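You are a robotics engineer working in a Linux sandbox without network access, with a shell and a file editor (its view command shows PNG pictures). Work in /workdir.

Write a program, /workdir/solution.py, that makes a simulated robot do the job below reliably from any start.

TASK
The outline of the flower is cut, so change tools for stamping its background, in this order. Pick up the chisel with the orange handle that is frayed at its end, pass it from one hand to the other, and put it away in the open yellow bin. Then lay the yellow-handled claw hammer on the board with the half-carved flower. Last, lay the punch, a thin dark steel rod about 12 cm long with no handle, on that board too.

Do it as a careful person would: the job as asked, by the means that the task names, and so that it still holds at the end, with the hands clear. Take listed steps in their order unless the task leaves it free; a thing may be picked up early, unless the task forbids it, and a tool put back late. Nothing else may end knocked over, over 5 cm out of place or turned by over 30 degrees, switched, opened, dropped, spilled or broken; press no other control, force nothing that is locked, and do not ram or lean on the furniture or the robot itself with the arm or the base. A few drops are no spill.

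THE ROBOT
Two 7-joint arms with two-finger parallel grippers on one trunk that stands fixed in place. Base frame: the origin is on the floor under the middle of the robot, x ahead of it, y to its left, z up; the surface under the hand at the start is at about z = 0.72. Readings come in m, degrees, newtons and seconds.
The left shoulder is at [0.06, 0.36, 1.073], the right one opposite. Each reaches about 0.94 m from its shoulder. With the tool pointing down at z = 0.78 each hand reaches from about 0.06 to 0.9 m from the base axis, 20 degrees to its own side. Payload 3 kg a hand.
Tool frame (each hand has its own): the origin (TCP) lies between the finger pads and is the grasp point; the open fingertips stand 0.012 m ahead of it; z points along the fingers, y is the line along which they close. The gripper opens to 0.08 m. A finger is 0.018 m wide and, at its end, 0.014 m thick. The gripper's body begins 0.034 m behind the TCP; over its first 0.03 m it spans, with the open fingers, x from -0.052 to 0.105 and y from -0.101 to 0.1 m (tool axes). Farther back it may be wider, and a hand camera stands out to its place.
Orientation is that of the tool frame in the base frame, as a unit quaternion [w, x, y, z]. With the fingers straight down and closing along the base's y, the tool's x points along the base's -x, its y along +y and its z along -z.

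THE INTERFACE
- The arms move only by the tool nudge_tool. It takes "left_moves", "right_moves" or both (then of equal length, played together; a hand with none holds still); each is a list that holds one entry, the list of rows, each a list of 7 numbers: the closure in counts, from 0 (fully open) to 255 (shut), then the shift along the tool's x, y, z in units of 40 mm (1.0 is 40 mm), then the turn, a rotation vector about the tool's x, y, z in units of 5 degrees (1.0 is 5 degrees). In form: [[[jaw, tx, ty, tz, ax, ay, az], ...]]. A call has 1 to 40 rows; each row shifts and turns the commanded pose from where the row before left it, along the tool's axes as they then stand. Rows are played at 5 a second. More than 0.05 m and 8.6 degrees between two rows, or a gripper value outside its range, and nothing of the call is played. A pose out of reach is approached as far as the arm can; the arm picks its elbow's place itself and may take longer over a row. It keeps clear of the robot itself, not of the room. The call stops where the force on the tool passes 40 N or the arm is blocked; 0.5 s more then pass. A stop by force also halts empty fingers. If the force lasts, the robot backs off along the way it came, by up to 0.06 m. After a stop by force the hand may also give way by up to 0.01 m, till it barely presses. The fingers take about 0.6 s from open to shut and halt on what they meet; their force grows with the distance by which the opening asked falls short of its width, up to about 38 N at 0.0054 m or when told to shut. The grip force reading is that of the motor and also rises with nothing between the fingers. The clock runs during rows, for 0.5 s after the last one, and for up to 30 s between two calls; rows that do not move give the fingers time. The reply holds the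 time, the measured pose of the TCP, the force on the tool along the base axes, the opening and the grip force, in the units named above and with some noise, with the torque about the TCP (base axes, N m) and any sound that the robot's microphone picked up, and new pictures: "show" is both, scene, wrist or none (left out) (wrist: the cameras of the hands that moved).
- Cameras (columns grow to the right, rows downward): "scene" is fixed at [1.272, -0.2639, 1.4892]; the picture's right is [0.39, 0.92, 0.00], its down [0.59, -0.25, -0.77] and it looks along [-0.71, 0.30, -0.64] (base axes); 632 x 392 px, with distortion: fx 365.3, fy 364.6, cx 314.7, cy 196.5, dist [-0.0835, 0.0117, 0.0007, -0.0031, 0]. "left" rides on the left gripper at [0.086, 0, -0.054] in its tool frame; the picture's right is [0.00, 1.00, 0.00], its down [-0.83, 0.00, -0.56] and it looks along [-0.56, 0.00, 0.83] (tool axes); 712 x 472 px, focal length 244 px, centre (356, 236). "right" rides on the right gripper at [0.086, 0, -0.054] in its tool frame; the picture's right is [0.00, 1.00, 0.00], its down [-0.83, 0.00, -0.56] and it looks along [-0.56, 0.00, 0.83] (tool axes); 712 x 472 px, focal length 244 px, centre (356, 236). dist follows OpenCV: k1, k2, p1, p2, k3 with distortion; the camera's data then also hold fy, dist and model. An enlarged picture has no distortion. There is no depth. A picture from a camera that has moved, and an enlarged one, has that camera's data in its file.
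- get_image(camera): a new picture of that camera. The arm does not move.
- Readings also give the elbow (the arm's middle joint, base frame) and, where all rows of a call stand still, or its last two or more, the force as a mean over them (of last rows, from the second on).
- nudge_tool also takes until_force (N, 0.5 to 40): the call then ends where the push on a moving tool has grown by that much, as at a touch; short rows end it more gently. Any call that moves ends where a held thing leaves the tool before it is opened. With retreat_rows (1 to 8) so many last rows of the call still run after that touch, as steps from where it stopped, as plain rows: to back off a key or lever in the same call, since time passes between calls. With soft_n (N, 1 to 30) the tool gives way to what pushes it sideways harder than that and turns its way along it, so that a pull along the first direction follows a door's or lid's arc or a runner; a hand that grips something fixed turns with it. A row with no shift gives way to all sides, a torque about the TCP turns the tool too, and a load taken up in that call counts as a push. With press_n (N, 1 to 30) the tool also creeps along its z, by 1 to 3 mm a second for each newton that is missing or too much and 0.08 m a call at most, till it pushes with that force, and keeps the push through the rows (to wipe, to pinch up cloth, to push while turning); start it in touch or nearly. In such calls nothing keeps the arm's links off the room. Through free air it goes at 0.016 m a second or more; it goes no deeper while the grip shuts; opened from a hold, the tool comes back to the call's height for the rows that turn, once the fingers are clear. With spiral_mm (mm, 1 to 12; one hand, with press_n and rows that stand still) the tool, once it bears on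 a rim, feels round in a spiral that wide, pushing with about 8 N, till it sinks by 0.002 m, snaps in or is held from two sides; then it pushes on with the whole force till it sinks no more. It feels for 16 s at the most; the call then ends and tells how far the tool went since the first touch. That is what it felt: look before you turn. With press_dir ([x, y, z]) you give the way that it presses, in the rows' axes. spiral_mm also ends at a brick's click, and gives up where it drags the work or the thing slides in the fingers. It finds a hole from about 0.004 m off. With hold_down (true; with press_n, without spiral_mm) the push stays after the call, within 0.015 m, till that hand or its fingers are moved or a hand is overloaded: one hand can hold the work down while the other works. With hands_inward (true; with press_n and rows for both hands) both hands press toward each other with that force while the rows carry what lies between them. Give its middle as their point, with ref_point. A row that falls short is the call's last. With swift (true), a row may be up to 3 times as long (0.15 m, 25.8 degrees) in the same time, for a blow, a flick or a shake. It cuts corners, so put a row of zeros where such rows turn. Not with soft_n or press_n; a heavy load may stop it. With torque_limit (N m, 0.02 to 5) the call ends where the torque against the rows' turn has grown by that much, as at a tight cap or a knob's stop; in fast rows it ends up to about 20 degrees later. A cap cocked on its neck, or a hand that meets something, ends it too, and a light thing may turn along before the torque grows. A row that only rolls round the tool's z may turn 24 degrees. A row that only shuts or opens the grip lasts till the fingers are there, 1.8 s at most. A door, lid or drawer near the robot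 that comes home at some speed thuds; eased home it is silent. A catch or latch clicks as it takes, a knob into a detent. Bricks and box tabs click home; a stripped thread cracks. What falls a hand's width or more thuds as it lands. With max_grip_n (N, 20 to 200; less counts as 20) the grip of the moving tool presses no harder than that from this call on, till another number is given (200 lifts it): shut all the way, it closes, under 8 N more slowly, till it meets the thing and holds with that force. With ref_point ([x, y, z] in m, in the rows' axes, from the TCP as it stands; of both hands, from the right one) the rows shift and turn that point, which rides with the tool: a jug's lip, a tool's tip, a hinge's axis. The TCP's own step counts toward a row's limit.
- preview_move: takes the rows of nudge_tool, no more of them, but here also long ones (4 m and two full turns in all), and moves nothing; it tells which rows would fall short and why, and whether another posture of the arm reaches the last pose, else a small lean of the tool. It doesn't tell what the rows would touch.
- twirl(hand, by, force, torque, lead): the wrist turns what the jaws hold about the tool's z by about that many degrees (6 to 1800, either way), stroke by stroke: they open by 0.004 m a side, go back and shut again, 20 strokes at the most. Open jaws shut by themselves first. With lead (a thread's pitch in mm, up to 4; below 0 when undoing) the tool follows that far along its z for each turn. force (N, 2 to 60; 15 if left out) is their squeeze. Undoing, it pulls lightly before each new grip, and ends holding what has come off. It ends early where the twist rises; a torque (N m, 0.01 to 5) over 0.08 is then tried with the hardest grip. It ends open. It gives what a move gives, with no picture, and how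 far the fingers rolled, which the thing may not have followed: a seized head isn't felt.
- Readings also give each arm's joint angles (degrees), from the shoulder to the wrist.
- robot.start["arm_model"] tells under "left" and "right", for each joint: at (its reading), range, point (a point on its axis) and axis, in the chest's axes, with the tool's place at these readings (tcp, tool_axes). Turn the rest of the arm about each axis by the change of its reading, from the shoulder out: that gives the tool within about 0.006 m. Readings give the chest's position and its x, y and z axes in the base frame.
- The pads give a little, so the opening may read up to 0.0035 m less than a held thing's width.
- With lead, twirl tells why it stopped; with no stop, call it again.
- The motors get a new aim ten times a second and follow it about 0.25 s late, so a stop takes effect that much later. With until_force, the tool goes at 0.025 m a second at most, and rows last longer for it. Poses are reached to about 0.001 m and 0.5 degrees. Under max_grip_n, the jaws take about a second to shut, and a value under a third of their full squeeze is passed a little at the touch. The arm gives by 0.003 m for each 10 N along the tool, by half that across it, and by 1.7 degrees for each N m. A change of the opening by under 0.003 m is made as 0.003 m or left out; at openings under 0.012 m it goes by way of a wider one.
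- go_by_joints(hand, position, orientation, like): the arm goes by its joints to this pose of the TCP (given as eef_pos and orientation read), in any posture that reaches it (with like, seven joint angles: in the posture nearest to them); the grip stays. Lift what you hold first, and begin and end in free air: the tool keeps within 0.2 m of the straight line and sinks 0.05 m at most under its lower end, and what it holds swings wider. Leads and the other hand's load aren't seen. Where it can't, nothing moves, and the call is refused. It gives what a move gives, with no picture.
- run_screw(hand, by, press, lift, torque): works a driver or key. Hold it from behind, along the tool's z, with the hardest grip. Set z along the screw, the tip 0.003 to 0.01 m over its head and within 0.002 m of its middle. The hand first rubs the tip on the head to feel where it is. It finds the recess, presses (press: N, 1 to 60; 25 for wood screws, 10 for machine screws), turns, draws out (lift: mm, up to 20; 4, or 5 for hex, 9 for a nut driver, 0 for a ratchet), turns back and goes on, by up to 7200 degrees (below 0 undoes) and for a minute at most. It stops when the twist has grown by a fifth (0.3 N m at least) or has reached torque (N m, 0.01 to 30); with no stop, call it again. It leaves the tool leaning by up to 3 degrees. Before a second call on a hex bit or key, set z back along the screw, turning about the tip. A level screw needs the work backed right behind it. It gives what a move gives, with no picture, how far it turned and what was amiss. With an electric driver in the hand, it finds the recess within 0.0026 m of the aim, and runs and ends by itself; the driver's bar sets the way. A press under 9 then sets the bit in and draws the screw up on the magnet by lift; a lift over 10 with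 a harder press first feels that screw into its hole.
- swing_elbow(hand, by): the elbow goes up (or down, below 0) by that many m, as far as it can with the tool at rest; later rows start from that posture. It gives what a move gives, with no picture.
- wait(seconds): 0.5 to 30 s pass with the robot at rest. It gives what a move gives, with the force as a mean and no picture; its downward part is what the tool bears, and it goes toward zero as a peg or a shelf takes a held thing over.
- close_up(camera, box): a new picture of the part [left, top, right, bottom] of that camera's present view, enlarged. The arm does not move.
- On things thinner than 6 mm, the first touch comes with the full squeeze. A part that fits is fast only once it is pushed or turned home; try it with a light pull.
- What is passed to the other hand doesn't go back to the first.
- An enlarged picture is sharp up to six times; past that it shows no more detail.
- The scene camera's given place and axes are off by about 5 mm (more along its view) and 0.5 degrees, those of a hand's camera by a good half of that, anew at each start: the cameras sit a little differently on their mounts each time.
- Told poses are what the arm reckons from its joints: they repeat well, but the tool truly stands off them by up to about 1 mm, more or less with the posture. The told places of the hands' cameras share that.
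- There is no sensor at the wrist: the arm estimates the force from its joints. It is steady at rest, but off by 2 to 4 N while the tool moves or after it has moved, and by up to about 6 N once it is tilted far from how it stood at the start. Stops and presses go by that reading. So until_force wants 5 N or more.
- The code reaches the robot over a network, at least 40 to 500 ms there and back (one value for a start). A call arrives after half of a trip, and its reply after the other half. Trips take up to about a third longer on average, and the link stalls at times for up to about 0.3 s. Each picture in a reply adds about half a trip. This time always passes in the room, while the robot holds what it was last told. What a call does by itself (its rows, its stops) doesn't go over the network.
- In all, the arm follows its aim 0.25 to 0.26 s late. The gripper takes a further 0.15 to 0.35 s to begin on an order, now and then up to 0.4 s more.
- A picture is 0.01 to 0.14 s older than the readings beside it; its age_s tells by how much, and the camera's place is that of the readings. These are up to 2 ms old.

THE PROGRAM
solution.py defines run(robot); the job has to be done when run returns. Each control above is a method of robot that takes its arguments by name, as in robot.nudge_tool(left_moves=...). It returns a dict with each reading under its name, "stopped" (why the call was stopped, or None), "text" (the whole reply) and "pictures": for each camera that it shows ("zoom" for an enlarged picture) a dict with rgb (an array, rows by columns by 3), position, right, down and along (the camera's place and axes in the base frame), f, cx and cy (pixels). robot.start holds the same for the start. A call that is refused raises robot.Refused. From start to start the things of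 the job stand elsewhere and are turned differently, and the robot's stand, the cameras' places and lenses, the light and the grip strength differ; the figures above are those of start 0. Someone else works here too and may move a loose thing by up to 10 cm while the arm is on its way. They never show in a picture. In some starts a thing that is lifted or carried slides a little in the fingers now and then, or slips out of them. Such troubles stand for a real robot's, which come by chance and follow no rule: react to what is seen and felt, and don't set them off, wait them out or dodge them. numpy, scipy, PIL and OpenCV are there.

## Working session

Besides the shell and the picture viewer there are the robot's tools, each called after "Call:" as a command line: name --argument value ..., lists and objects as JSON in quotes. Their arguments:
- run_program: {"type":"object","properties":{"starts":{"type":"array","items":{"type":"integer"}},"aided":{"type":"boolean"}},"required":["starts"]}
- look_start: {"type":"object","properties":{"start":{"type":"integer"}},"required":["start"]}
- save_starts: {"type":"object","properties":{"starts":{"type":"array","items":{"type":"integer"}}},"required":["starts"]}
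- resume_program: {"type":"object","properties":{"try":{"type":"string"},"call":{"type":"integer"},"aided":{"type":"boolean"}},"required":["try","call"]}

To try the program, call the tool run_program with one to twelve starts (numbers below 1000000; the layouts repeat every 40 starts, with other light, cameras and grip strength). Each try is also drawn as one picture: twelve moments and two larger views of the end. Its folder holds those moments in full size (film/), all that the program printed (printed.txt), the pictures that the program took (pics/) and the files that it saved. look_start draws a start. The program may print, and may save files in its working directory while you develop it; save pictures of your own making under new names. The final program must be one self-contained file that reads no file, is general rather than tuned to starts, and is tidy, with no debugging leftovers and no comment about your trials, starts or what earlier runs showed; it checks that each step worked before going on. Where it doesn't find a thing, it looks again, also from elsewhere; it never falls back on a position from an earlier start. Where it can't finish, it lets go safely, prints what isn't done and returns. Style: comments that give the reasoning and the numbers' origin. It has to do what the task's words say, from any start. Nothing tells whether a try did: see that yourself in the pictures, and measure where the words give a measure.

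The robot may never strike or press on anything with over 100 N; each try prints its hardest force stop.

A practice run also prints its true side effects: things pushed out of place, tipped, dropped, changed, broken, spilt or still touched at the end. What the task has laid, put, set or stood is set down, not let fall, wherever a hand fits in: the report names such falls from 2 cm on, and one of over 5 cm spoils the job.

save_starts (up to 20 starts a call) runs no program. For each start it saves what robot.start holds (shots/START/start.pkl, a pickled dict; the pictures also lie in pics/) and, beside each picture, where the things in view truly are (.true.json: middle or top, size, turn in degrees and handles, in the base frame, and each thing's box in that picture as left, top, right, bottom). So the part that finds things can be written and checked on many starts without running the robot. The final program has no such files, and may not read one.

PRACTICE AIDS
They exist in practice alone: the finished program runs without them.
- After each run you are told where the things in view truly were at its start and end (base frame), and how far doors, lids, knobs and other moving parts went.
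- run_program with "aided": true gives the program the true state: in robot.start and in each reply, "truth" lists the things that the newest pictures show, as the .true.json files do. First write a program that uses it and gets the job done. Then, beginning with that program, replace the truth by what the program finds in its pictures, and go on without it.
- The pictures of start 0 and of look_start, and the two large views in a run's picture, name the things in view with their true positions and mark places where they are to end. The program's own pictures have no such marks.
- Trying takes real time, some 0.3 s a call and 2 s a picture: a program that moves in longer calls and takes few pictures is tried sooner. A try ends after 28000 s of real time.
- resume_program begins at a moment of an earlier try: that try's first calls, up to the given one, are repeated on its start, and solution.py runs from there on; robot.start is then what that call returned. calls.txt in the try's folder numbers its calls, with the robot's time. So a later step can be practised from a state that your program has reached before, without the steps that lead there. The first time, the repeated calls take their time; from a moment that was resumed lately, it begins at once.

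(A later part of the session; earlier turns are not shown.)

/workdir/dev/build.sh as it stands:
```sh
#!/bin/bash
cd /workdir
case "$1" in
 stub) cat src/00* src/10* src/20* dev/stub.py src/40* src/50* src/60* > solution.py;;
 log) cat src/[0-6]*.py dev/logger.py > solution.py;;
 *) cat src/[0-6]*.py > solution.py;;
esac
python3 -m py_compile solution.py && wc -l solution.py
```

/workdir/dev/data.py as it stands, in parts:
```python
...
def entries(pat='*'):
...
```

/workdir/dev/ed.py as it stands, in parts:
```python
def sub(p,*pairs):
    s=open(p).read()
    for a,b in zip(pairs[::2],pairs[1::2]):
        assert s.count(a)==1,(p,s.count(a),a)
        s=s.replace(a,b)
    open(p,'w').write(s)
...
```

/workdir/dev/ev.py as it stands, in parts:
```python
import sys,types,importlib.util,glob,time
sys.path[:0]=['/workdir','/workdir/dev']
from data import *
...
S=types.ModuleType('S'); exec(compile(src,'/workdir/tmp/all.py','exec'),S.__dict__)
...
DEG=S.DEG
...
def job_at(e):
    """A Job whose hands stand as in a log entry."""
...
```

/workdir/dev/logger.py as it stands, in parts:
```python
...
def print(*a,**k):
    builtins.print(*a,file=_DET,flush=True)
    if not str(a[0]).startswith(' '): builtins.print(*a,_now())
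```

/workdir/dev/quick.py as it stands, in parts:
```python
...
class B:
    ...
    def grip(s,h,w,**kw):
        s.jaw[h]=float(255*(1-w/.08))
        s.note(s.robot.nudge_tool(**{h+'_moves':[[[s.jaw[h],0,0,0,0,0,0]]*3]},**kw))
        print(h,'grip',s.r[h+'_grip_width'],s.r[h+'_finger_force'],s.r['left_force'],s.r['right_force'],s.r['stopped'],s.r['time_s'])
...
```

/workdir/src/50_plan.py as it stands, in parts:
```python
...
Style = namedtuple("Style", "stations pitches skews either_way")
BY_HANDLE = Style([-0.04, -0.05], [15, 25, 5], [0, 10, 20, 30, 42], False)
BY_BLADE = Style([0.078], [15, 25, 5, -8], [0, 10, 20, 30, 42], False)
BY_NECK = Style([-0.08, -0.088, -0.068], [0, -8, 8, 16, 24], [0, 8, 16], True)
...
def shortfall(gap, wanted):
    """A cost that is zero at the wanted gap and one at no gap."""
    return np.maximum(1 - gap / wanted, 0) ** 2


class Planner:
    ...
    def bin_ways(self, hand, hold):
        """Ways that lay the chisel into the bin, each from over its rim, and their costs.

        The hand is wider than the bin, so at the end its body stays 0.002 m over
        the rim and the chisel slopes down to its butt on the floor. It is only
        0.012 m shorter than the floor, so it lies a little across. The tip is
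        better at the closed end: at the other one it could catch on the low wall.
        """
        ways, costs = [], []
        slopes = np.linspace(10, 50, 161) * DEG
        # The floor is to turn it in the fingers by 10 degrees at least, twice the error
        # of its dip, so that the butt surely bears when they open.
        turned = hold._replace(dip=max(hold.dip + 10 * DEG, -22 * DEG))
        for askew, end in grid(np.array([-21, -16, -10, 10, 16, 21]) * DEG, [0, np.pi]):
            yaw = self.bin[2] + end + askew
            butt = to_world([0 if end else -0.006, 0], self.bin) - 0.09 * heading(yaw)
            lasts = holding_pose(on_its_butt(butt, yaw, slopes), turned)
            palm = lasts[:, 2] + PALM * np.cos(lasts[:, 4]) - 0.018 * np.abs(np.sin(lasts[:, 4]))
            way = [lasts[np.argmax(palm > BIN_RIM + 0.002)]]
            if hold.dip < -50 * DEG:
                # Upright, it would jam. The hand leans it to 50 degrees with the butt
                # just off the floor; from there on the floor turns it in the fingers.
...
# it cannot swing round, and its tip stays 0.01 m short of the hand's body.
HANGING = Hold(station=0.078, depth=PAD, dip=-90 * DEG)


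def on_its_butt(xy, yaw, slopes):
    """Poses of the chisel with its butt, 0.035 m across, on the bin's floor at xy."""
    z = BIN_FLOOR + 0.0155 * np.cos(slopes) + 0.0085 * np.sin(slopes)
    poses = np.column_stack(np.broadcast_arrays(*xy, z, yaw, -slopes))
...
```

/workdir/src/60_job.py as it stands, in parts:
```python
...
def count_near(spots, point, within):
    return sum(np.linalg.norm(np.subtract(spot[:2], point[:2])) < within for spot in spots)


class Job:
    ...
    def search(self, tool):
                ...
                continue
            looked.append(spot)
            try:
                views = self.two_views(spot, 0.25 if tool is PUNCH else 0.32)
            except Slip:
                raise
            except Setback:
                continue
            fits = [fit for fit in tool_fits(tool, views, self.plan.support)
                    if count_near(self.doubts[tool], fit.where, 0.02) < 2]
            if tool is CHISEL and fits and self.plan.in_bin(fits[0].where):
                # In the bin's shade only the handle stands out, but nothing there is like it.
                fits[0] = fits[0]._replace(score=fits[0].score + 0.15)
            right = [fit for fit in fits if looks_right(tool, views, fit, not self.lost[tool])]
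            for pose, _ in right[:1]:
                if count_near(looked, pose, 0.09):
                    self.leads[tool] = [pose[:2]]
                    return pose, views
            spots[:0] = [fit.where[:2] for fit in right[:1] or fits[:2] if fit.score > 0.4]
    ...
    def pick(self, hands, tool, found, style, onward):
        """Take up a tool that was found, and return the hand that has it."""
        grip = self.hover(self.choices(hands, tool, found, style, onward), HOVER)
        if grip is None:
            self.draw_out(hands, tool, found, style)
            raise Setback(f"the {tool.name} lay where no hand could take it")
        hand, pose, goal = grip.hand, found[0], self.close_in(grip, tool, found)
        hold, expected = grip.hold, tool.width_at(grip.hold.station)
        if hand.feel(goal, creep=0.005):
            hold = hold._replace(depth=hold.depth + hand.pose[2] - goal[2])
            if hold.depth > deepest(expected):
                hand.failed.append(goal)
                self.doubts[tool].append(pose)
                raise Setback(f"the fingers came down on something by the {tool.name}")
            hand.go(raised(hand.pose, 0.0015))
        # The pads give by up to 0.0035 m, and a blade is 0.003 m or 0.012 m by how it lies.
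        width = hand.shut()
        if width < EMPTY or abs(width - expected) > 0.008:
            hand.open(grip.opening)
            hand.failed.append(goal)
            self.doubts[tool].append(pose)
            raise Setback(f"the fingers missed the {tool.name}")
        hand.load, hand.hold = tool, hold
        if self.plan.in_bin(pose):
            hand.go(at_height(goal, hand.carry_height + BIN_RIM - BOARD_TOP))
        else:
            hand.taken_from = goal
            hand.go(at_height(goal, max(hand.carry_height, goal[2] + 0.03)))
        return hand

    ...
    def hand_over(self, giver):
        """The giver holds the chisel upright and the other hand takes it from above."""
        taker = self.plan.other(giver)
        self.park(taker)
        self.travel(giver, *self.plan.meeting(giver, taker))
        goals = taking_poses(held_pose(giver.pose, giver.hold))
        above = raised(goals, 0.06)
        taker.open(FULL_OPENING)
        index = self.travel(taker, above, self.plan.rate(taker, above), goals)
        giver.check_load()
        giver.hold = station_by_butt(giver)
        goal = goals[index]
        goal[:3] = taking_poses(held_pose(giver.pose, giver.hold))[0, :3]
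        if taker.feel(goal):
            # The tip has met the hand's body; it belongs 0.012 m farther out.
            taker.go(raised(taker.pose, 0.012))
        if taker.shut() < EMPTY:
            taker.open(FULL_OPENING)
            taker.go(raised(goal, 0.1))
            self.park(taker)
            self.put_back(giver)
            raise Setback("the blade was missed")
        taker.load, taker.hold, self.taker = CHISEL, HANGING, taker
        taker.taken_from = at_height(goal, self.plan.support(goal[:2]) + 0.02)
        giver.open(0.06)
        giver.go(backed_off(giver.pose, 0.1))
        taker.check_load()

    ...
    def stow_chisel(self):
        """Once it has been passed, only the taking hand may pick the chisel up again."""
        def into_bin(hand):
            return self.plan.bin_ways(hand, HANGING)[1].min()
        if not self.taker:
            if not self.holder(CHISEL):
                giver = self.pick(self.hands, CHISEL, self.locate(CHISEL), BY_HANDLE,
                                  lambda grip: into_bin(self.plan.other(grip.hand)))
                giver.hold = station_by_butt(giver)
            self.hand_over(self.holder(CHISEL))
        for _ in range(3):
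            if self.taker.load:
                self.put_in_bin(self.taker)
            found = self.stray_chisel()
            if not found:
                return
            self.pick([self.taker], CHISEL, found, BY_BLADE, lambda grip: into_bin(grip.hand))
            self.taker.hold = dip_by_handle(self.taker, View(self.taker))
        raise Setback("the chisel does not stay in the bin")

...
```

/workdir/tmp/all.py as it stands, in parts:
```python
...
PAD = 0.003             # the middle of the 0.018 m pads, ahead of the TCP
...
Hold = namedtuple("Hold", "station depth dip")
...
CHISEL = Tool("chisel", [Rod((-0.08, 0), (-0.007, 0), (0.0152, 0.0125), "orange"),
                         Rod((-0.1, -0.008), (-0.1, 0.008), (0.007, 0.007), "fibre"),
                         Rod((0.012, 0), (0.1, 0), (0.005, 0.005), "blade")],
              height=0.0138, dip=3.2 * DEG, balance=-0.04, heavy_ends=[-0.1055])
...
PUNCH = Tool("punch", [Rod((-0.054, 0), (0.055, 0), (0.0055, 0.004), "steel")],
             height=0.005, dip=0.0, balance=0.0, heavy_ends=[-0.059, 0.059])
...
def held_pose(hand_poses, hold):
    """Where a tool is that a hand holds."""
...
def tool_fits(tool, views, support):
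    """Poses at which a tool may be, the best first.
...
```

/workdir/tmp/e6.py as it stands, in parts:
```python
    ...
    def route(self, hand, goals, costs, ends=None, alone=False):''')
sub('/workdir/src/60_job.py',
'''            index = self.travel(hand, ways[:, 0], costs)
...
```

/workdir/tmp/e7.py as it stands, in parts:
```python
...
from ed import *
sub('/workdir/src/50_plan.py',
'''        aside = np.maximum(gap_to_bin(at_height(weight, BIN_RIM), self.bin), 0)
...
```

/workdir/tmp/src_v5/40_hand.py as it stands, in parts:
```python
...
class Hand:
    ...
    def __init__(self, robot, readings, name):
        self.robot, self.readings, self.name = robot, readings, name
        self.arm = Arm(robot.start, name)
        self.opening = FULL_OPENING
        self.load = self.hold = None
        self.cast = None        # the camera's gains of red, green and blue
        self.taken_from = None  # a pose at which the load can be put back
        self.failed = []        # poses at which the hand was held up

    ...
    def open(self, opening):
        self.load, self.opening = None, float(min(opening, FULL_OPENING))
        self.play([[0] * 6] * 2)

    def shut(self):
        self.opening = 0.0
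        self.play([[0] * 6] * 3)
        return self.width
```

```bash
cd /workdir && for d in runs/03[13]_start*; do echo -n "$(basename $d) "; grep -E "inhand .* chisel|feel .*(creep': 0.04\}|force': 14|force': 12, 'creep': 0.006)" $d/detail.txt | tail -4 | sed -E 's/ +/ /g; s/t=[0-9]+( pic [0-9]+)?//; s/\{.*\}//; s/inhand (left|right) chisel//; s/feel (left|right)//' | tr '\n' '|'; echo; done | cut -c1-260
```

```text
031_start233   off [-0. -0.001 -0.003] tilt 91 exp 90 w 0.0032 |  True dz 0.0190 z 0.9085 F [0.9 0. 2.1]  |  False dz 0.0001 z 0.8794 F [ 2. 1.3 -0.2]  |  False dz -0.0006 z 0.8130 F [ 0.4 -0.1 0.6]  |
031_start235   off [-0.002 -0.001 0.001] tilt 91 exp 90 w 0.0034 |  True dz 0.0232 z 0.9127 F [-1.6 0.3 2.1]  |  False dz -0.0009 z 0.8816 F [-1.9 -0.5 -0.5]  |  False dz 0.0003 z 0.8141 F [-0.2 -0.1 4.2]  |
031_start236   off [-0.001 -0.001 0.001] tilt 91 exp 90 w 0.0032 |  True dz 0.0216 z 0.9111 F [ 0.6 0. -0.3]  |  False dz 0.0002 z 0.8815 F [-0.7 -0.2 -2.1]  |  False dz -0.0001 z 0.8138 F [-0.3 -0.7 1.7]  |
031_start237   off [ 0.001 0.001 -0.001] tilt 91 exp 90 w 0.0031 |  True dz 0.0209 z 0.9104 F [-0.4 0.2 2.4]  |  False dz -0.0004 z 0.8804 F [-0.3 0.1 -2.6]  |  False dz 0.0006 z 0.8142 F [0.8 1.5 1.6]  |
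031_start238   off [-0.001 0.001 -0.001] tilt 91 exp 90 w 0.0034 |  True dz 0.0204 z 0.9099 F [-1.2 -1.4 -2.6]  |  False dz -0.0002 z 0.8802 F [-0.6 -0.2 -2.5]  |  False dz -0.0000 z 0.8134 F [-2.8 -0.9 1.3]  |
031_start239   off [ 0.006 -0. 0.001] tilt 9 exp 3 w 0.0286 |  off [ 0.001 0. -0. ] tilt 90 exp 90 w 0.0286 |
031_start240   off [ 0.001 -0.001 -0.008] tilt 91 exp 90 w 0.0036 |  True dz 0.0132 z 0.9027 F [-0.1 0.9 -0.5]  |  False dz -0.0007 z 0.8742 F [ 1.1 -0.2 -1.8]  |  False dz 0.0005 z 0.8145 F [ 0.1 -1.9 -0.4]  |
031_start241   off [-0. 0.001 -0.002] tilt 91 exp 90 w 0.0033 |  True dz 0.0196 z 0.9091 F [-0.3 -0.8 0.8]  |  False dz -0.0002 z 0.8796 F [-0.4 -1.3 -1.4]  |  False dz 0.0006 z 0.8144 F [-0.4 -0.7 0.9]  |
031_start242   off [ 0. -0.001 0.005] tilt 91 exp 90 w 0.0033 |  True dz 0.0268 z 0.9163 F [-0.5 1. 1.8]  |  False dz -0.0010 z 0.8843 F [ 1.9 -0.9 -0.7]  |  False dz 0.0001 z 0.8139 F [-0.2 0. 2.4]  |
031_start243   off [0.001 0.001 0.013] tilt 91 exp 90 w 0.003 |  True dz 0.0341 z 0.9236 F [0. 0.7 0.6]  |  False dz -0.0002 z 0.8907 F [ 1.1 1.1 -0.4]  |  False dz -0.0003 z 0.8132 F [2.7 0.8 3.1]  |
031_start244   off [-0.001 -0.001 0.004] tilt 84 exp 90 w 0.0288 |  off [-0.003 0. -0.002] tilt 90 exp 3 w 0.0035 |  off [-0.004 0.001 0.002] tilt 90 exp 23 w 0.0035 |  False dz 0.0008 z 0.8157 F [-0.3 -0.5 -1.9]  |
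031_start245   off [0.001 0.001 0.001] tilt 91 exp 90 w 0.0032 |  True dz 0.0225 z 0.9120 F [-1. -0.4 0.4]  |  False dz 0.0001 z 0.8821 F [-1.9 -3.8 -2.1]  |  False dz 0.0000 z 0.8136 F [ 0.6 -1.2 1.8]  |
033_start246   off [-0.001 -0.002 -0.005] tilt 91 exp 90 w 0.0034 |  True dz 0.0169 z 0.9064 F [-0.8 -1.9 1.5]  |  False dz -0.0002 z 0.8775 F [-0.5 0.2 1.6]  |  False dz -0.0003 z 0.8138 F [-0.4 -0.7 1.3]  |
033_start247   off [ 0.002 -0. 0.001] tilt 8 exp 3 w 0.0288 |  off [-0.001 -0.001 0. ] tilt 90 exp 90 w 0.0288 |
033_start248   off [ 0.001 -0. -0.006] tilt 91 exp 90 w 0.0035 |  True dz 0.0157 z 0.9052 F [ 1.3 -0.5 -0.3]  |  False dz -0.0007 z 0.8761 F [ 2.4 -0.8 -0.7]  |  False dz -0.0001 z 0.8142 F [1.4 1.1 1.2]  |
033_start249   off [-0. 0.001 -0.003] tilt 91 exp 90 w 0.0034 |  True dz 0.0185 z 0.9080 F [-0.8 -0.1 -2.1]  |  False dz -0.0003 z 0.8786 F [-1.1 0.5 0.5]  |  False dz 0.0002 z 0.8143 F [ 0.2 -0.3 0.4]  |
033_start250   off [-0. -0.001 -0.003] tilt 91 exp 90 w 0.0036 |  True dz 0.0184 z 0.9079 F [0.2 1.6 1.6]  |  False dz 0.0007 z 0.8795 F [-0.7 0.7 1. ]  |  False dz -0.0001 z 0.8139 F [-0.6 0.1 1.8]  |
033_start251   off [ 0.001 -0.001 -0.005] tilt 91 exp 90 w 0.0034 |  True dz 0.0164 z 0.9059 F [ 4.3 0.9 -0.1]  |  False dz -0.0001 z 0.8772 F [ 1.8 -1. 0.5]  |  False dz 0.0001 z 0.8140 F [3.5 0.1 0.7]  |
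033_start252   off [ 0.001 -0.002 0.009] tilt 91 exp 90 w 0.0029 |  True dz 0.0302 z 0.9197 F [-0.4 -2.1 1.3]  |  False dz 0.0000 z 0.8879 F [ 2.4 -0.8 -0.5]  |  False dz 0.0002 z 0.8138 F [ 0.3 -1.2 -0.3]  |
033_start253   off [0.001 0.001 0.004] tilt 91 exp 90 w 0.0031 |  True dz 0.0252 z 0.9147 F [-0.6 1.8 0.2]  |  False dz -0.0000 z 0.8840 F [-0.6 1.5 0.8]  |  False dz -0.0005 z 0.8134 F [ 0.7 2.4 -0.3]  |
033_start254   off [-0.001 -0.001 -0.006] tilt 91 exp 90 w 0.0034 |  True dz 0.0160 z 0.9055 F [-1.4 -0.1 0.6]  |  False dz -0.0004 z 0.8766 F [-4.4 0. -1.1]  |  False dz 0.0009 z 0.8147 F [-1.4 -0.9 -0.4]  |
033_start255   off [ 0.001 -0.002 -0.006] tilt 91 exp 90 w 0.0036 |  True dz 0.0157 z 0.9052 F [1.5 1.7 2.8]  |  False dz -0.0011 z 0.8757 F [2.4 0.5 1.4]  |  False dz 0.0002 z 0.8145 F [ 1.7 -0.8 3.7]  |
033_start256   off [-0.001 -0.001 -0.001] tilt 91 exp 90 w 0.0034 |  True dz 0.0205 z 0.9100 F [0.6 1.1 0.7]  |  False dz -0.0007 z 0.8797 F [-0.3 0.4 -0.8]  |  False dz -0.0002 z 0.8133 F [-0.4 -0.2 -0.7]  |
033_start257   off [-0. 0.001 0.001] tilt 90 exp 90 w 0.0122 |  True dz 0.0224 z 0.9119 F [ 0.5 -1. 0.5]  |  False dz -0.0001 z 0.8818 F [ 0. -2.7 -0.8]  |  False dz -0.0005 z 0.8130 F [ 0.1 -1.2 0.5]  |
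```

```bash
cd /workdir && cat > tmp/e8.py <<'EOF'
import sys; sys.path.insert(0,'/workdir/dev')
from ed import *
sub('/workdir/src/50_plan.py',
'''        # The floor is to turn it in the fingers by 10 degrees at least, twice the error
        # of its dip, so that the butt surely bears when they open.
        turned = hold._replace(dip=max(hold.dip + 10 * DEG, -22 * DEG))
''','''        # The butt is to bear when the fingers open, so the flattest dip counts that the
        # chisel may have: a picture errs by 8 degrees, but it cannot have swung upward.
        turned = hold._replace(dip=max(min(hold.dip + 8 * DEG, hand.first_dip), BIN_DIP))
''',
'''BY_BLADE = Style([0.078], [15, 25, 5, -8],''','''BY_BLADE = Style([0.078], [25, 33, 15, 5, -8],''',
'''HANGING = Hold(station=0.078, depth=PAD, dip=-90 * DEG)
''','''HANGING = Hold(station=0.078, depth=PAD, dip=-90 * DEG)

# At this dip the chisel reaches the bin's floor from an upright hand, which gets the
# lowest. Its middle then sinks by 0.044 m as it is let go, and by 0.048 m at no dip.
BIN_DIP = -22 * DEG
''')
sub('/workdir/src/40_hand.py',
'''        self.taken_from = None  # a pose at which the load can be put back
''','''        self.first_dip = 0.0    # the dip of the hold as the load was taken
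        self.taken_from = None  # a pose at which the load can be put back
''',
'''    def shut(self):''','''    def take(self, tool, hold):
        self.load, self.hold, self.first_dip = tool, hold, hold.dip

    def shut(self):''')
sub('/workdir/src/60_job.py',
'''        hand.load, hand.hold = tool, hold
''','''        hand.take(tool, hold)
''',
'''        taker.load, taker.hold, self.taker = CHISEL, HANGING, taker
''','''        taker.take(CHISEL, HANGING)
        self.taker = taker
''',
'''            return self.plan.bin_ways(hand, HANGING)[1].min()
''','''            return self.plan.bin_ways(hand, HANGING)[1].min()

        def by_blade(grip):
            too_flat = np.inf if grip.hold.dip > 0 else 4 * shortfall(grip.hold.dip, BIN_DIP)
            return too_flat + into_bin(grip.hand)
''',
'''BY_BLADE, lambda grip: into_bin(grip.hand))''','''BY_BLADE, by_blade)''',
'''            fits = [fit for fit in tool_fits(tool, views, self.plan.support)
                    if count_near(self.doubts[tool], fit.where, 0.02) < 2]
''','''            # Two misses rule a spot out, unless the fit is plain and not a mere dark line.
            fits = [fit for fit in tool_fits(tool, views, self.plan.support)
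                    if count_near(self.doubts[tool], fit.where, 0.02) < 2
                    or (fit.score > 0.55 and tool is not PUNCH)]
''')
EOF
python3 tmp/e8.py; cat > tmp/t7.py <<'EOF'
import sys; sys.path.insert(0,'/workdir/dev')
from ev import *
e=list(entries('032_start244'))[10]; job=job_at(e); h=job.hands[0]
for first,dip,depth,st in ((-90,-90,0.003,0.078),(-90,-90,0.003,0.066),(-30,-30,0.008,0.078),(-22,-22,0.0075,0.078),(-12,-12,0.0064,0.078),(-2,-2,0.005,0.078),(-2,-20,0.005,0.078),(-12,-50,0.0064,0.078)):
    h.first_dip=first*DEG; hold=S.Hold(st,depth,dip*DEG)
    ways,c=job.plan.bin_ways(h,hold); last=ways[0,-1]
    t=hold._replace(dip=max(min(hold.dip+8*DEG,h.first_dip),S.BIN_DIP))
    print(first,dip,'hand z %.4f pitch %.0f'%(last[2],last[4]/DEG),'drop %.4f'%(S.held_pose(last,t)[2]-0.736),'finite',np.isfinite(c).sum())
EOF
python3 tmp/t7.py
```

```text
-90 -90 hand z 0.8137 pitch -1 drop 0.0439 finite 4
-90 -90 hand z 0.8142 pitch -3 drop 0.0470 finite 0
-30 -30 hand z 0.8137 pitch 0 drop 0.0411 finite 6
-22 -22 hand z 0.8132 pitch 0 drop 0.0411 finite 6
-12 -12 hand z 0.8177 pitch -11 drop 0.0443 finite 12
-2 -2 hand z 0.8236 pitch -24 drop 0.0486 finite 11
-2 -20 hand z 0.8177 pitch -12 drop 0.0451 finite 12
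-12 -50 hand z 0.8135 pitch 0 drop 0.0419 finite 6
```

```bash
cd /workdir && dev/build.sh log
```

```text
1944 solution.py
```

Call:
run_program --starts '[258,259,260,261,262,263,264,265,266,267,268,269]' --aided true

```text
start 258: the program ran to its end; ended at 321 s after 137 calls; force stops 0; side effects: none; picture: runs/034_start258/film.png
truly, at the start (base frame, m): flat chisel with the frayed handle middle [0.726, -0.325, 0.734], turned 100.0 degrees; offcut bin middle [0.519, 0.242, 0.783], turned 28.0 degrees; claw hammer middle [0.847, 0.041, 0.734], turned 102.0 degrees; half-carved flower board middle [0.483, -0.23, 0.729], turned 85.0 degrees; matting punch middle [0.82, 0.269, 0.725], turned 94.0 degrees; folded sanding pad middle [0.738, -0.219, 0.724]; pink table cover middle [0.641, -0.225, 0.699], its own corners [[1.018, -0.503, 0.595], [1.018, 0.17, 0.72], [0.397, 0.158, 0.595], [0.362, -0.535, 0.561]], 76% lying open; wrapped sweet middle [0.771, -0.048, 0.726], turned 140.0 degrees
truly, at the end (base frame, m): flat chisel with the frayed handle middle [0.513, 0.225, 0.736], turned -39.0 degrees; offcut bin middle [0.519, 0.242, 0.783], turned 28.0 degrees; claw hammer middle [0.478, -0.235, 0.752], turned 174.0 degrees; half-carved flower board middle [0.483, -0.231, 0.729], turned 85.0 degrees; matting punch middle [0.545, -0.203, 0.743], turned 85.0 degrees; practice blank middle [0.495, 0.6, 0.729], turned 92.0 degrees; pencil middle [0.605, 0.51, 0.724], turned 93.0 degrees
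truly, parts that move: left bench drawer slides from 0 (shut) to 300 (open) mm: 0 at the start, 0 to 0 on the way, 0 at the end; right bench drawer slides from 0 (shut) to 300 (open) mm: 0 at the start, 0 to 0 on the way, 0 at the end
Once more: the punch is no longer where it was. t=198
Once more: the punch slipped out of the fingers. t=226
Once more: the punch slipped out of the fingers. t=255
The job is done. t=321
real 1139 cpu 92 t=321 t=321

start 259: the program ran to its end; ended at 422 s after 193 calls; force stops 0; side effects: none; picture: runs/034_start259/film.png
truly, at the start (base frame, m): flat chisel with the frayed handle middle [0.728, -0.325, 0.734], turned 101.0 degrees; offcut bin middle [0.507, 0.228, 0.783], turned -63.0 degrees; claw hammer middle [0.847, 0.041, 0.734], turned 102.0 degrees; half-carved flower board middle [0.496, -0.186, 0.729], turned 96.0 degrees; matting punch middle [0.76, 0.303, 0.725], turned 121.0 degrees; folded sanding pad middle [0.738, -0.219, 0.724]; pink table cover middle [0.642, -0.225, 0.699], its own corners [[1.018, -0.503, 0.595], [1.018, 0.17, 0.72], [0.4, 0.158, 0.595], [0.363, -0.535, 0.56]], 76% lying open; wood chip middle [0.57, 0.395, 0.721], turned -161.0 degrees; gouge middle [0.796, 0.403, 0.732], turned -179.0 degrees; wrapped sweet middle [0.771, -0.048, 0.726], turned 140.0 degrees
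truly, at the end (base frame, m): flat chisel with the frayed handle middle [0.507, 0.238, 0.736], turned 43.0 degrees; offcut bin middle [0.503, 0.23, 0.783], turned -64.0 degrees; claw hammer middle [0.503, -0.189, 0.752], turned 5.0 degrees; half-carved flower board middle [0.495, -0.187, 0.729], turned 96.0 degrees; matting punch middle [0.559, -0.183, 0.743], turned 95.0 degrees; practice blank middle [0.495, 0.6, 0.729], turned 92.0 degrees; pencil middle [0.605, 0.51, 0.724], turned 93.0 degrees
Once more: the chisel slipped out of the fingers. t=66
Once more: the fingers missed the chisel. t=95
Once more: the chisel slipped out of the fingers. t=145
Once more: the chisel slipped out of the fingers. t=192
Once more: the chisel slipped out of the fingers. t=220
Once more: the chisel slipped out of the fingers. t=245
The job is done. t=422
real 1514 cpu 138 t=422 t=422

start 260: the program ran to its end; ended at 241 s after 96 calls; force stops 0; side effects: none; picture: runs/034_start260/film.png
truly, at the start (base frame, m): flat chisel with the frayed handle middle [0.678, -0.275, 0.734], turned 101.0 degrees; offcut bin middle [0.483, 0.312, 0.783], turned -90.0 degrees; claw hammer middle [0.797, 0.091, 0.734], turned 102.0 degrees; half-carved flower board middle [0.478, -0.151, 0.729], turned -93.0 degrees; matting punch middle [0.849, 0.311, 0.725], turned -162.0 degrees; pink table cover middle [0.591, -0.175, 0.699], its own corners [[0.968, -0.453, 0.595], [0.968, 0.22, 0.72], [0.348, 0.208, 0.595], [0.313, -0.487, 0.561]], 76% lying open; folded sanding pad middle [0.688, -0.169, 0.724]; wood chip middle [0.52, 0.445, 0.721], turned -161.0 degrees
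truly, at the end (base frame, m): flat chisel with the frayed handle middle [0.493, 0.327, 0.736], turned -19.0 degrees; offcut bin middle [0.482, 0.311, 0.783], turned -90.0 degrees; claw hammer middle [0.487, -0.132, 0.752], turned -3.0 degrees; half-carved flower board middle [0.477, -0.152, 0.729], turned -93.0 degrees; matting punch middle [0.544, -0.125, 0.743], turned -94.0 degrees; practice blank middle [0.445, 0.65, 0.729], turned 92.0 degrees; pencil middle [0.555, 0.56, 0.724], turned 93.0 degrees; wooden mallet middle [0.75, 0.755, 0.75], turned -178.0 degrees
The job is done. t=242
real 1120 cpu 65 t=242 t=242

start 261: the program ran to its end; ended at 242 s after 95 calls; force stops 0; side effects: none; picture: runs/034_start261/film.png
truly, at the start (base frame, m): flat chisel with the frayed handle middle [0.776, -0.375, 0.734], turned 100.0 degrees; offcut bin middle [0.593, 0.182, 0.783], turned 167.0 degrees; claw hammer middle [0.897, -0.009, 0.734], turned 102.0 degrees; half-carved flower board middle [0.643, -0.211, 0.729], turned 90.0 degrees; matting punch middle [0.89, 0.159, 0.725], turned -35.0 degrees; pink table cover middle [0.692, -0.275, 0.699], its own corners [[1.068, -0.553, 0.595], [1.068, 0.12, 0.72], [0.448, 0.108, 0.595], [0.412, -0.586, 0.561]], 76% lying open
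truly, at the end (base frame, m): offcut bin middle [0.593, 0.182, 0.783], turned 168.0 degrees; claw hammer middle [0.648, -0.195, 0.752], turned 0.0 degrees; half-carved flower board middle [0.643, -0.211, 0.729], turned 90.0 degrees; matting punch middle [0.7, -0.187, 0.744], turned -91.0 degrees; practice blank middle [0.545, 0.55, 0.729], turned 92.0 degrees
The job is done. t=242
real 943 cpu 66 t=242 t=242

start 262: the program ran to its end; ended at 272 s after 99 calls; force stops 0; side effects: flat chisel with the frayed handle was let fall 4 cm into its place; picture: runs/034_start262/film.png
truly, at the start (base frame, m): flat chisel with the frayed handle middle [0.578, -0.375, 0.734], turned 101.0 degrees; offcut bin middle [0.373, 0.166, 0.783], turned 153.0 degrees; claw hammer middle [0.697, -0.009, 0.734], turned 102.0 degrees; half-carved flower board middle [0.397, -0.335, 0.729], turned 81.0 degrees; matting punch middle [0.839, 0.333, 0.725], turned -56.0 degrees; gouge middle [0.646, 0.353, 0.732], turned -179.0 degrees; wood chip middle [0.42, 0.345, 0.721], turned -161.0 degrees; folded sanding pad middle [0.588, -0.269, 0.724]; narrow chisel middle [0.681, 0.401, 0.732], turned -174.0 degrees; pink table cover middle [0.491, -0.275, 0.699], its own corners [[0.868, -0.553, 0.595], [0.868, 0.12, 0.72], [0.247, 0.108, 0.595], [0.213, -0.585, 0.56]], 76% lying open
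truly, at the end (base frame, m): offcut bin middle [0.373, 0.166, 0.783], turned 153.0 degrees; claw hammer middle [0.408, -0.32, 0.752], turned -10.0 degrees; half-carved flower board middle [0.396, -0.335, 0.729], turned 81.0 degrees; matting punch middle [0.465, -0.316, 0.743], turned -100.0 degrees; practice blank middle [0.345, 0.55, 0.729], turned 92.0 degrees; wooden mallet middle [0.65, 0.655, 0.75], turned -178.0 degrees; pencil middle [0.455, 0.46, 0.724], turned 93.0 degrees; diamond honing plate middle [0.67, 0.525, 0.728], turned -180.0 degrees
truly, parts that move: right bench drawer slides from 0 (shut) to 300 (open) mm: 0 at the start, 0 to 0 on the way, 0 at the end
The job is done. t=272
real 1070 cpu 67 t=272 t=272

start 263: the program ran to its end; ended at 269 s after 94 calls; force stops 0; side effects: none; picture: runs/034_start263/film.png
truly, at the start (base frame, m): flat chisel with the frayed handle middle [0.776, -0.325, 0.734], turned 100.0 degrees; offcut bin middle [0.554, 0.285, 0.783], turned -84.0 degrees; claw hammer middle [0.897, 0.041, 0.734], turned 102.0 degrees; half-carved flower board middle [0.556, -0.228, 0.729], turned -90.0 degrees; matting punch middle [0.838, 0.207, 0.725], turned 77.0 degrees; pink table cover middle [0.691, -0.225, 0.699], its own corners [[1.068, -0.503, 0.595], [1.068, 0.17, 0.72], [0.446, 0.158, 0.595], [0.411, -0.534, 0.56]], 76% lying open; folded sanding pad middle [0.788, -0.219, 0.724]
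truly, at the end (base frame, m): flat chisel with the frayed handle middle [0.547, 0.265, 0.736], turned 168.0 degrees; offcut bin middle [0.553, 0.287, 0.783], turned -85.0 degrees; claw hammer middle [0.562, -0.21, 0.752], turned 0.0 degrees; half-carved flower board middle [0.555, -0.228, 0.729], turned -90.0 degrees; matting punch middle [0.613, -0.227, 0.743], turned 90.0 degrees; practice blank middle [0.545, 0.6, 0.729], turned 92.0 degrees; wood chip middle [0.51, 0.405, 0.721], turned -105.0 degrees; pencil middle [0.655, 0.51, 0.724], turned 93.0 degrees
The job is done. t=269
real 1020 cpu 66 t=269 t=269

start 264: the program ran to its end; ended at 288 s after 111 calls; force stops 0; side effects: none; picture: runs/034_start264/film.png
truly, at the start (base frame, m): flat chisel with the frayed handle middle [0.777, -0.275, 0.734], turned 100.0 degrees; offcut bin middle [0.565, 0.316, 0.783], turned -98.0 degrees; claw hammer middle [0.897, 0.091, 0.734], turned 102.0 degrees; half-carved flower board middle [0.591, -0.193, 0.729], turned -91.0 degrees; matting punch middle [0.788, 0.28, 0.725], turned 47.0 degrees; wood chip middle [0.62, 0.445, 0.721], turned -161.0 degrees; wood chip middle [0.51, 0.455, 0.721], turned -105.0 degrees
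truly, at the end (base frame, m): flat chisel with the frayed handle middle [0.566, 0.298, 0.736], turned -21.0 degrees; offcut bin middle [0.565, 0.315, 0.783], turned -98.0 degrees; claw hammer middle [0.595, -0.168, 0.752], turned -4.0 degrees; half-carved flower board middle [0.591, -0.193, 0.729], turned -91.0 degrees; matting punch middle [0.646, -0.196, 0.743], turned 89.0 degrees; practice blank middle [0.545, 0.65, 0.729], turned 92.0 degrees; pencil middle [0.655, 0.56, 0.724], turned 93.0 degrees
truly, parts that move: right bench drawer slides from 0 (shut) to 300 (open) mm: 0 at the start, 0 to 0 on the way, 0 at the end
Once more: the chisel slipped out of the fingers. t=63
The job is done. t=288
real 1308 cpu 75 t=288 t=288

start 265: the program ran to its end; ended at 267 s after 98 calls; force stops 0; side effects: none; picture: runs/034_start265/film.png
truly, at the start (base frame, m): flat chisel with the frayed handle middle [0.676, -0.275, 0.734], turned 100.0 degrees; offcut bin middle [0.478, 0.318, 0.783], turned -67.0 degrees; claw hammer middle [0.797, 0.091, 0.734], turned 102.0 degrees; half-carved flower board middle [0.422, -0.163, 0.729], turned 90.0 degrees; matting punch middle [0.758, 0.326, 0.725], turned -66.0 degrees; pink table cover middle [0.591, -0.175, 0.699], its own corners [[0.968, -0.453, 0.595], [0.968, 0.22, 0.72], [0.347, 0.208, 0.595], [0.312, -0.486, 0.561]], 76% lying open; folded sanding pad middle [0.688, -0.169, 0.724]
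truly, at the end (base frame, m): offcut bin middle [0.477, 0.318, 0.783], turned -67.0 degrees; claw hammer middle [0.414, -0.166, 0.752], turned 179.0 degrees; half-carved flower board middle [0.421, -0.163, 0.729], turned 90.0 degrees; matting punch middle [0.487, -0.137, 0.743], turned -91.0 degrees; practice blank middle [0.445, 0.65, 0.729], turned 92.0 degrees; pencil middle [0.555, 0.56, 0.724], turned 93.0 degrees; wooden mallet middle [0.75, 0.755, 0.75], turned -178.0 degrees
truly, parts that move: right bench drawer slides from 0 (shut) to 300 (open) mm: 0 at the start, 0 to 0 on the way, 0 at the end
The job is done. t=266
real 994 cpu 69 t=266 t=266

start 266: the program ran to its end; ended at 262 s after 95 calls; force stops 0; side effects: none; picture: runs/034_start266/film.png
truly, at the start (base frame, m): flat chisel with the frayed handle middle [0.679, -0.375, 0.734], turned 101.0 degrees; offcut bin middle [0.481, 0.177, 0.783], turned -151.0 degrees; claw hammer middle [0.797, -0.009, 0.734], turned 102.0 degrees; half-carved flower board middle [0.452, -0.383, 0.729], turned -104.0 degrees; matting punch middle [0.83, 0.273, 0.725], turned 163.0 degrees; pink table cover middle [0.592, -0.275, 0.699], its own corners [[0.968, -0.553, 0.595], [0.968, 0.12, 0.72], [0.347, 0.108, 0.595], [0.313, -0.586, 0.561]], 76% lying open; folded sanding pad middle [0.688, -0.269, 0.724]
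truly, at the end (base frame, m): flat chisel with the frayed handle middle [0.478, 0.16, 0.736], turned -37.0 degrees; offcut bin middle [0.482, 0.177, 0.783], turned -151.0 degrees; claw hammer middle [0.464, -0.367, 0.752], turned -15.0 degrees; half-carved flower board middle [0.453, -0.384, 0.729], turned -104.0 degrees; matting punch middle [0.41, -0.333, 0.743], turned 75.0 degrees; practice blank middle [0.445, 0.55, 0.729], turned 92.0 degrees; pencil middle [0.555, 0.46, 0.724], turned 93.0 degrees; wooden mallet middle [0.75, 0.655, 0.75], turned -178.0 degrees
truly, parts that move: right bench drawer slides from 0 (shut) to 300 (open) mm: 0 at the start, 0 to 0 on the way, 0 at the end
The job is done. t=262
real 1170 cpu 69 t=262 t=262

start 267: the program ran to its end; ended at 673 s after 246 calls; force stops 0; side effects: none; picture: runs/034_start267/film.png
truly, at the start (base frame, m): flat chisel with the frayed handle middle [0.777, -0.325, 0.734], turned 100.0 degrees; offcut bin middle [0.657, 0.243, 0.783], turned -97.0 degrees; claw hammer middle [0.897, 0.041, 0.734], turned 102.0 degrees; half-carved flower board middle [0.596, -0.256, 0.729], turned -91.0 degrees; matting punch middle [0.931, 0.272, 0.725], turned -101.0 degrees; wood chip middle [0.62, 0.395, 0.721], turned -161.0 degrees; wood chip middle [0.51, 0.405, 0.721], turned -105.0 degrees; pencil middle [0.655, 0.51, 0.724], turned 93.0 degrees
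truly, at the end (base frame, m): flat chisel with the frayed handle middle [0.655, 0.196, 0.736], turned -12.0 degrees; offcut bin middle [0.658, 0.242, 0.783], turned -97.0 degrees; claw hammer middle [0.605, -0.236, 0.752], turned -1.0 degrees; half-carved flower board middle [0.597, -0.256, 0.729], turned -91.0 degrees; matting punch middle [0.541, -0.223, 0.743], turned -102.0 degrees; practice blank middle [0.545, 0.6, 0.729], turned 92.0 degrees; pencil middle [0.655, 0.51, 0.724], turned 93.0 degrees
Once more: the chisel slipped out of the fingers. t=98
Once more: the chisel is no longer where it was. t=134
Once more: the fingers missed the chisel. t=182
Once more: the fingers missed the chisel. t=233
Once more: the punch lay where no hand could take it. t=565
Once more: the punch lay where no hand could take it. t=617
The job is done. t=673
real 2023 cpu 305 t=673 t=673

start 268: the program ran to its end; ended at 267 s after 95 calls; force stops 0; side effects: flat chisel with the frayed handle was let fall 4 cm into its place; picture: runs/034_start268/film.png
truly, at the start (base frame, m): flat chisel with the frayed handle middle [0.726, -0.325, 0.734], turned 100.0 degrees; offcut bin middle [0.572, 0.253, 0.783], turned 176.0 degrees; claw hammer middle [0.847, 0.041, 0.734], turned 102.0 degrees; half-carved flower board middle [0.519, -0.18, 0.729], turned 106.0 degrees; matting punch middle [0.726, 0.256, 0.725], turned 102.0 degrees; wood chip middle [0.57, 0.395, 0.721], turned -161.0 degrees; folded sanding pad middle [0.738, -0.219, 0.724]; pink table cover middle [0.642, -0.225, 0.699], its own corners [[1.018, -0.503, 0.595], [1.018, 0.17, 0.72], [0.397, 0.158, 0.595], [0.363, -0.536, 0.561]], 76% lying open; wood chip middle [0.46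, 0.405, 0.721], turned -105.0 degrees
truly, at the end (base frame, m): offcut bin middle [0.572, 0.253, 0.783], turned 176.0 degrees; claw hammer middle [0.523, -0.206, 0.752], turned -166.0 degrees; half-carved flower board middle [0.519, -0.181, 0.729], turned 106.0 degrees; matting punch middle [0.582, -0.161, 0.743], turned -75.0 degrees; practice blank middle [0.495, 0.6, 0.729], turned 92.0 degrees; pencil middle [0.605, 0.51, 0.724], turned 93.0 degrees; wood chip middle [0.645, 0.64, 0.721], turned 95.0 degrees
The job is done. t=267
real 1014 cpu 66 t=267 t=267

start 269: the program ran to its end; ended at 315 s after 120 calls; force stops 0; side effects: none; picture: runs/034_start269/film.png
truly, at the start (base frame, m): flat chisel with the frayed handle middle [0.576, -0.375, 0.734], turned 100.0 degrees; offcut bin middle [0.394, 0.22, 0.783], turned -1.0 degrees; claw hammer middle [0.697, -0.009, 0.734], turned 102.0 degrees; half-carved flower board middle [0.369, -0.206, 0.729], turned 95.0 degrees; matting punch middle [0.82, 0.224, 0.725], turned 76.0 degrees; folded sanding pad middle [0.588, -0.269, 0.724]; pink table cover middle [0.492, -0.275, 0.699], its own corners [[0.868, -0.553, 0.595], [0.868, 0.12, 0.72], [0.247, 0.108, 0.595], [0.211, -0.585, 0.561]], 76% lying open; gouge middle [0.646, 0.353, 0.732], turned -179.0 degrees; wrapped sweet middle [0.621, -0.098, 0.726], turned 140.0 degrees; narrow chisel middle [0.681, 0.401, 0.732], turned -174.0 degrees
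truly, at the end (base frame, m): flat chisel with the frayed handle middle [0.41, 0.223, 0.736], turned -78.0 degrees; offcut bin middle [0.394, 0.219, 0.783], turned -1.0 degrees; claw hammer middle [0.372, -0.213, 0.752], turned 5.0 degrees; half-carved flower board middle [0.368, -0.206, 0.729], turned 95.0 degrees; matting punch middle [0.432, -0.265, 0.743], turned 95.0 degrees; wooden mallet middle [0.65, 0.655, 0.75], turned -178.0 degrees; practice blank middle [0.345, 0.55, 0.729], turned 92.0 degrees; pencil middle [0.455, 0.46, 0.724], turned 93.0 degrees; diamond honing plate middle [0.67, 0.525, 0.728], turned -180.0 degrees
truly, parts that move: right bench drawer slides from 0 (shut) to 300 (open) mm: 0 at the start, 0 to 0 on the way, 0 at the end
Once more: the punch is no longer where it was. t=227
Once more: the punch slipped out of the fingers. t=256
The job is done. t=314
real 1117 cpu 82 t=314 t=314
```

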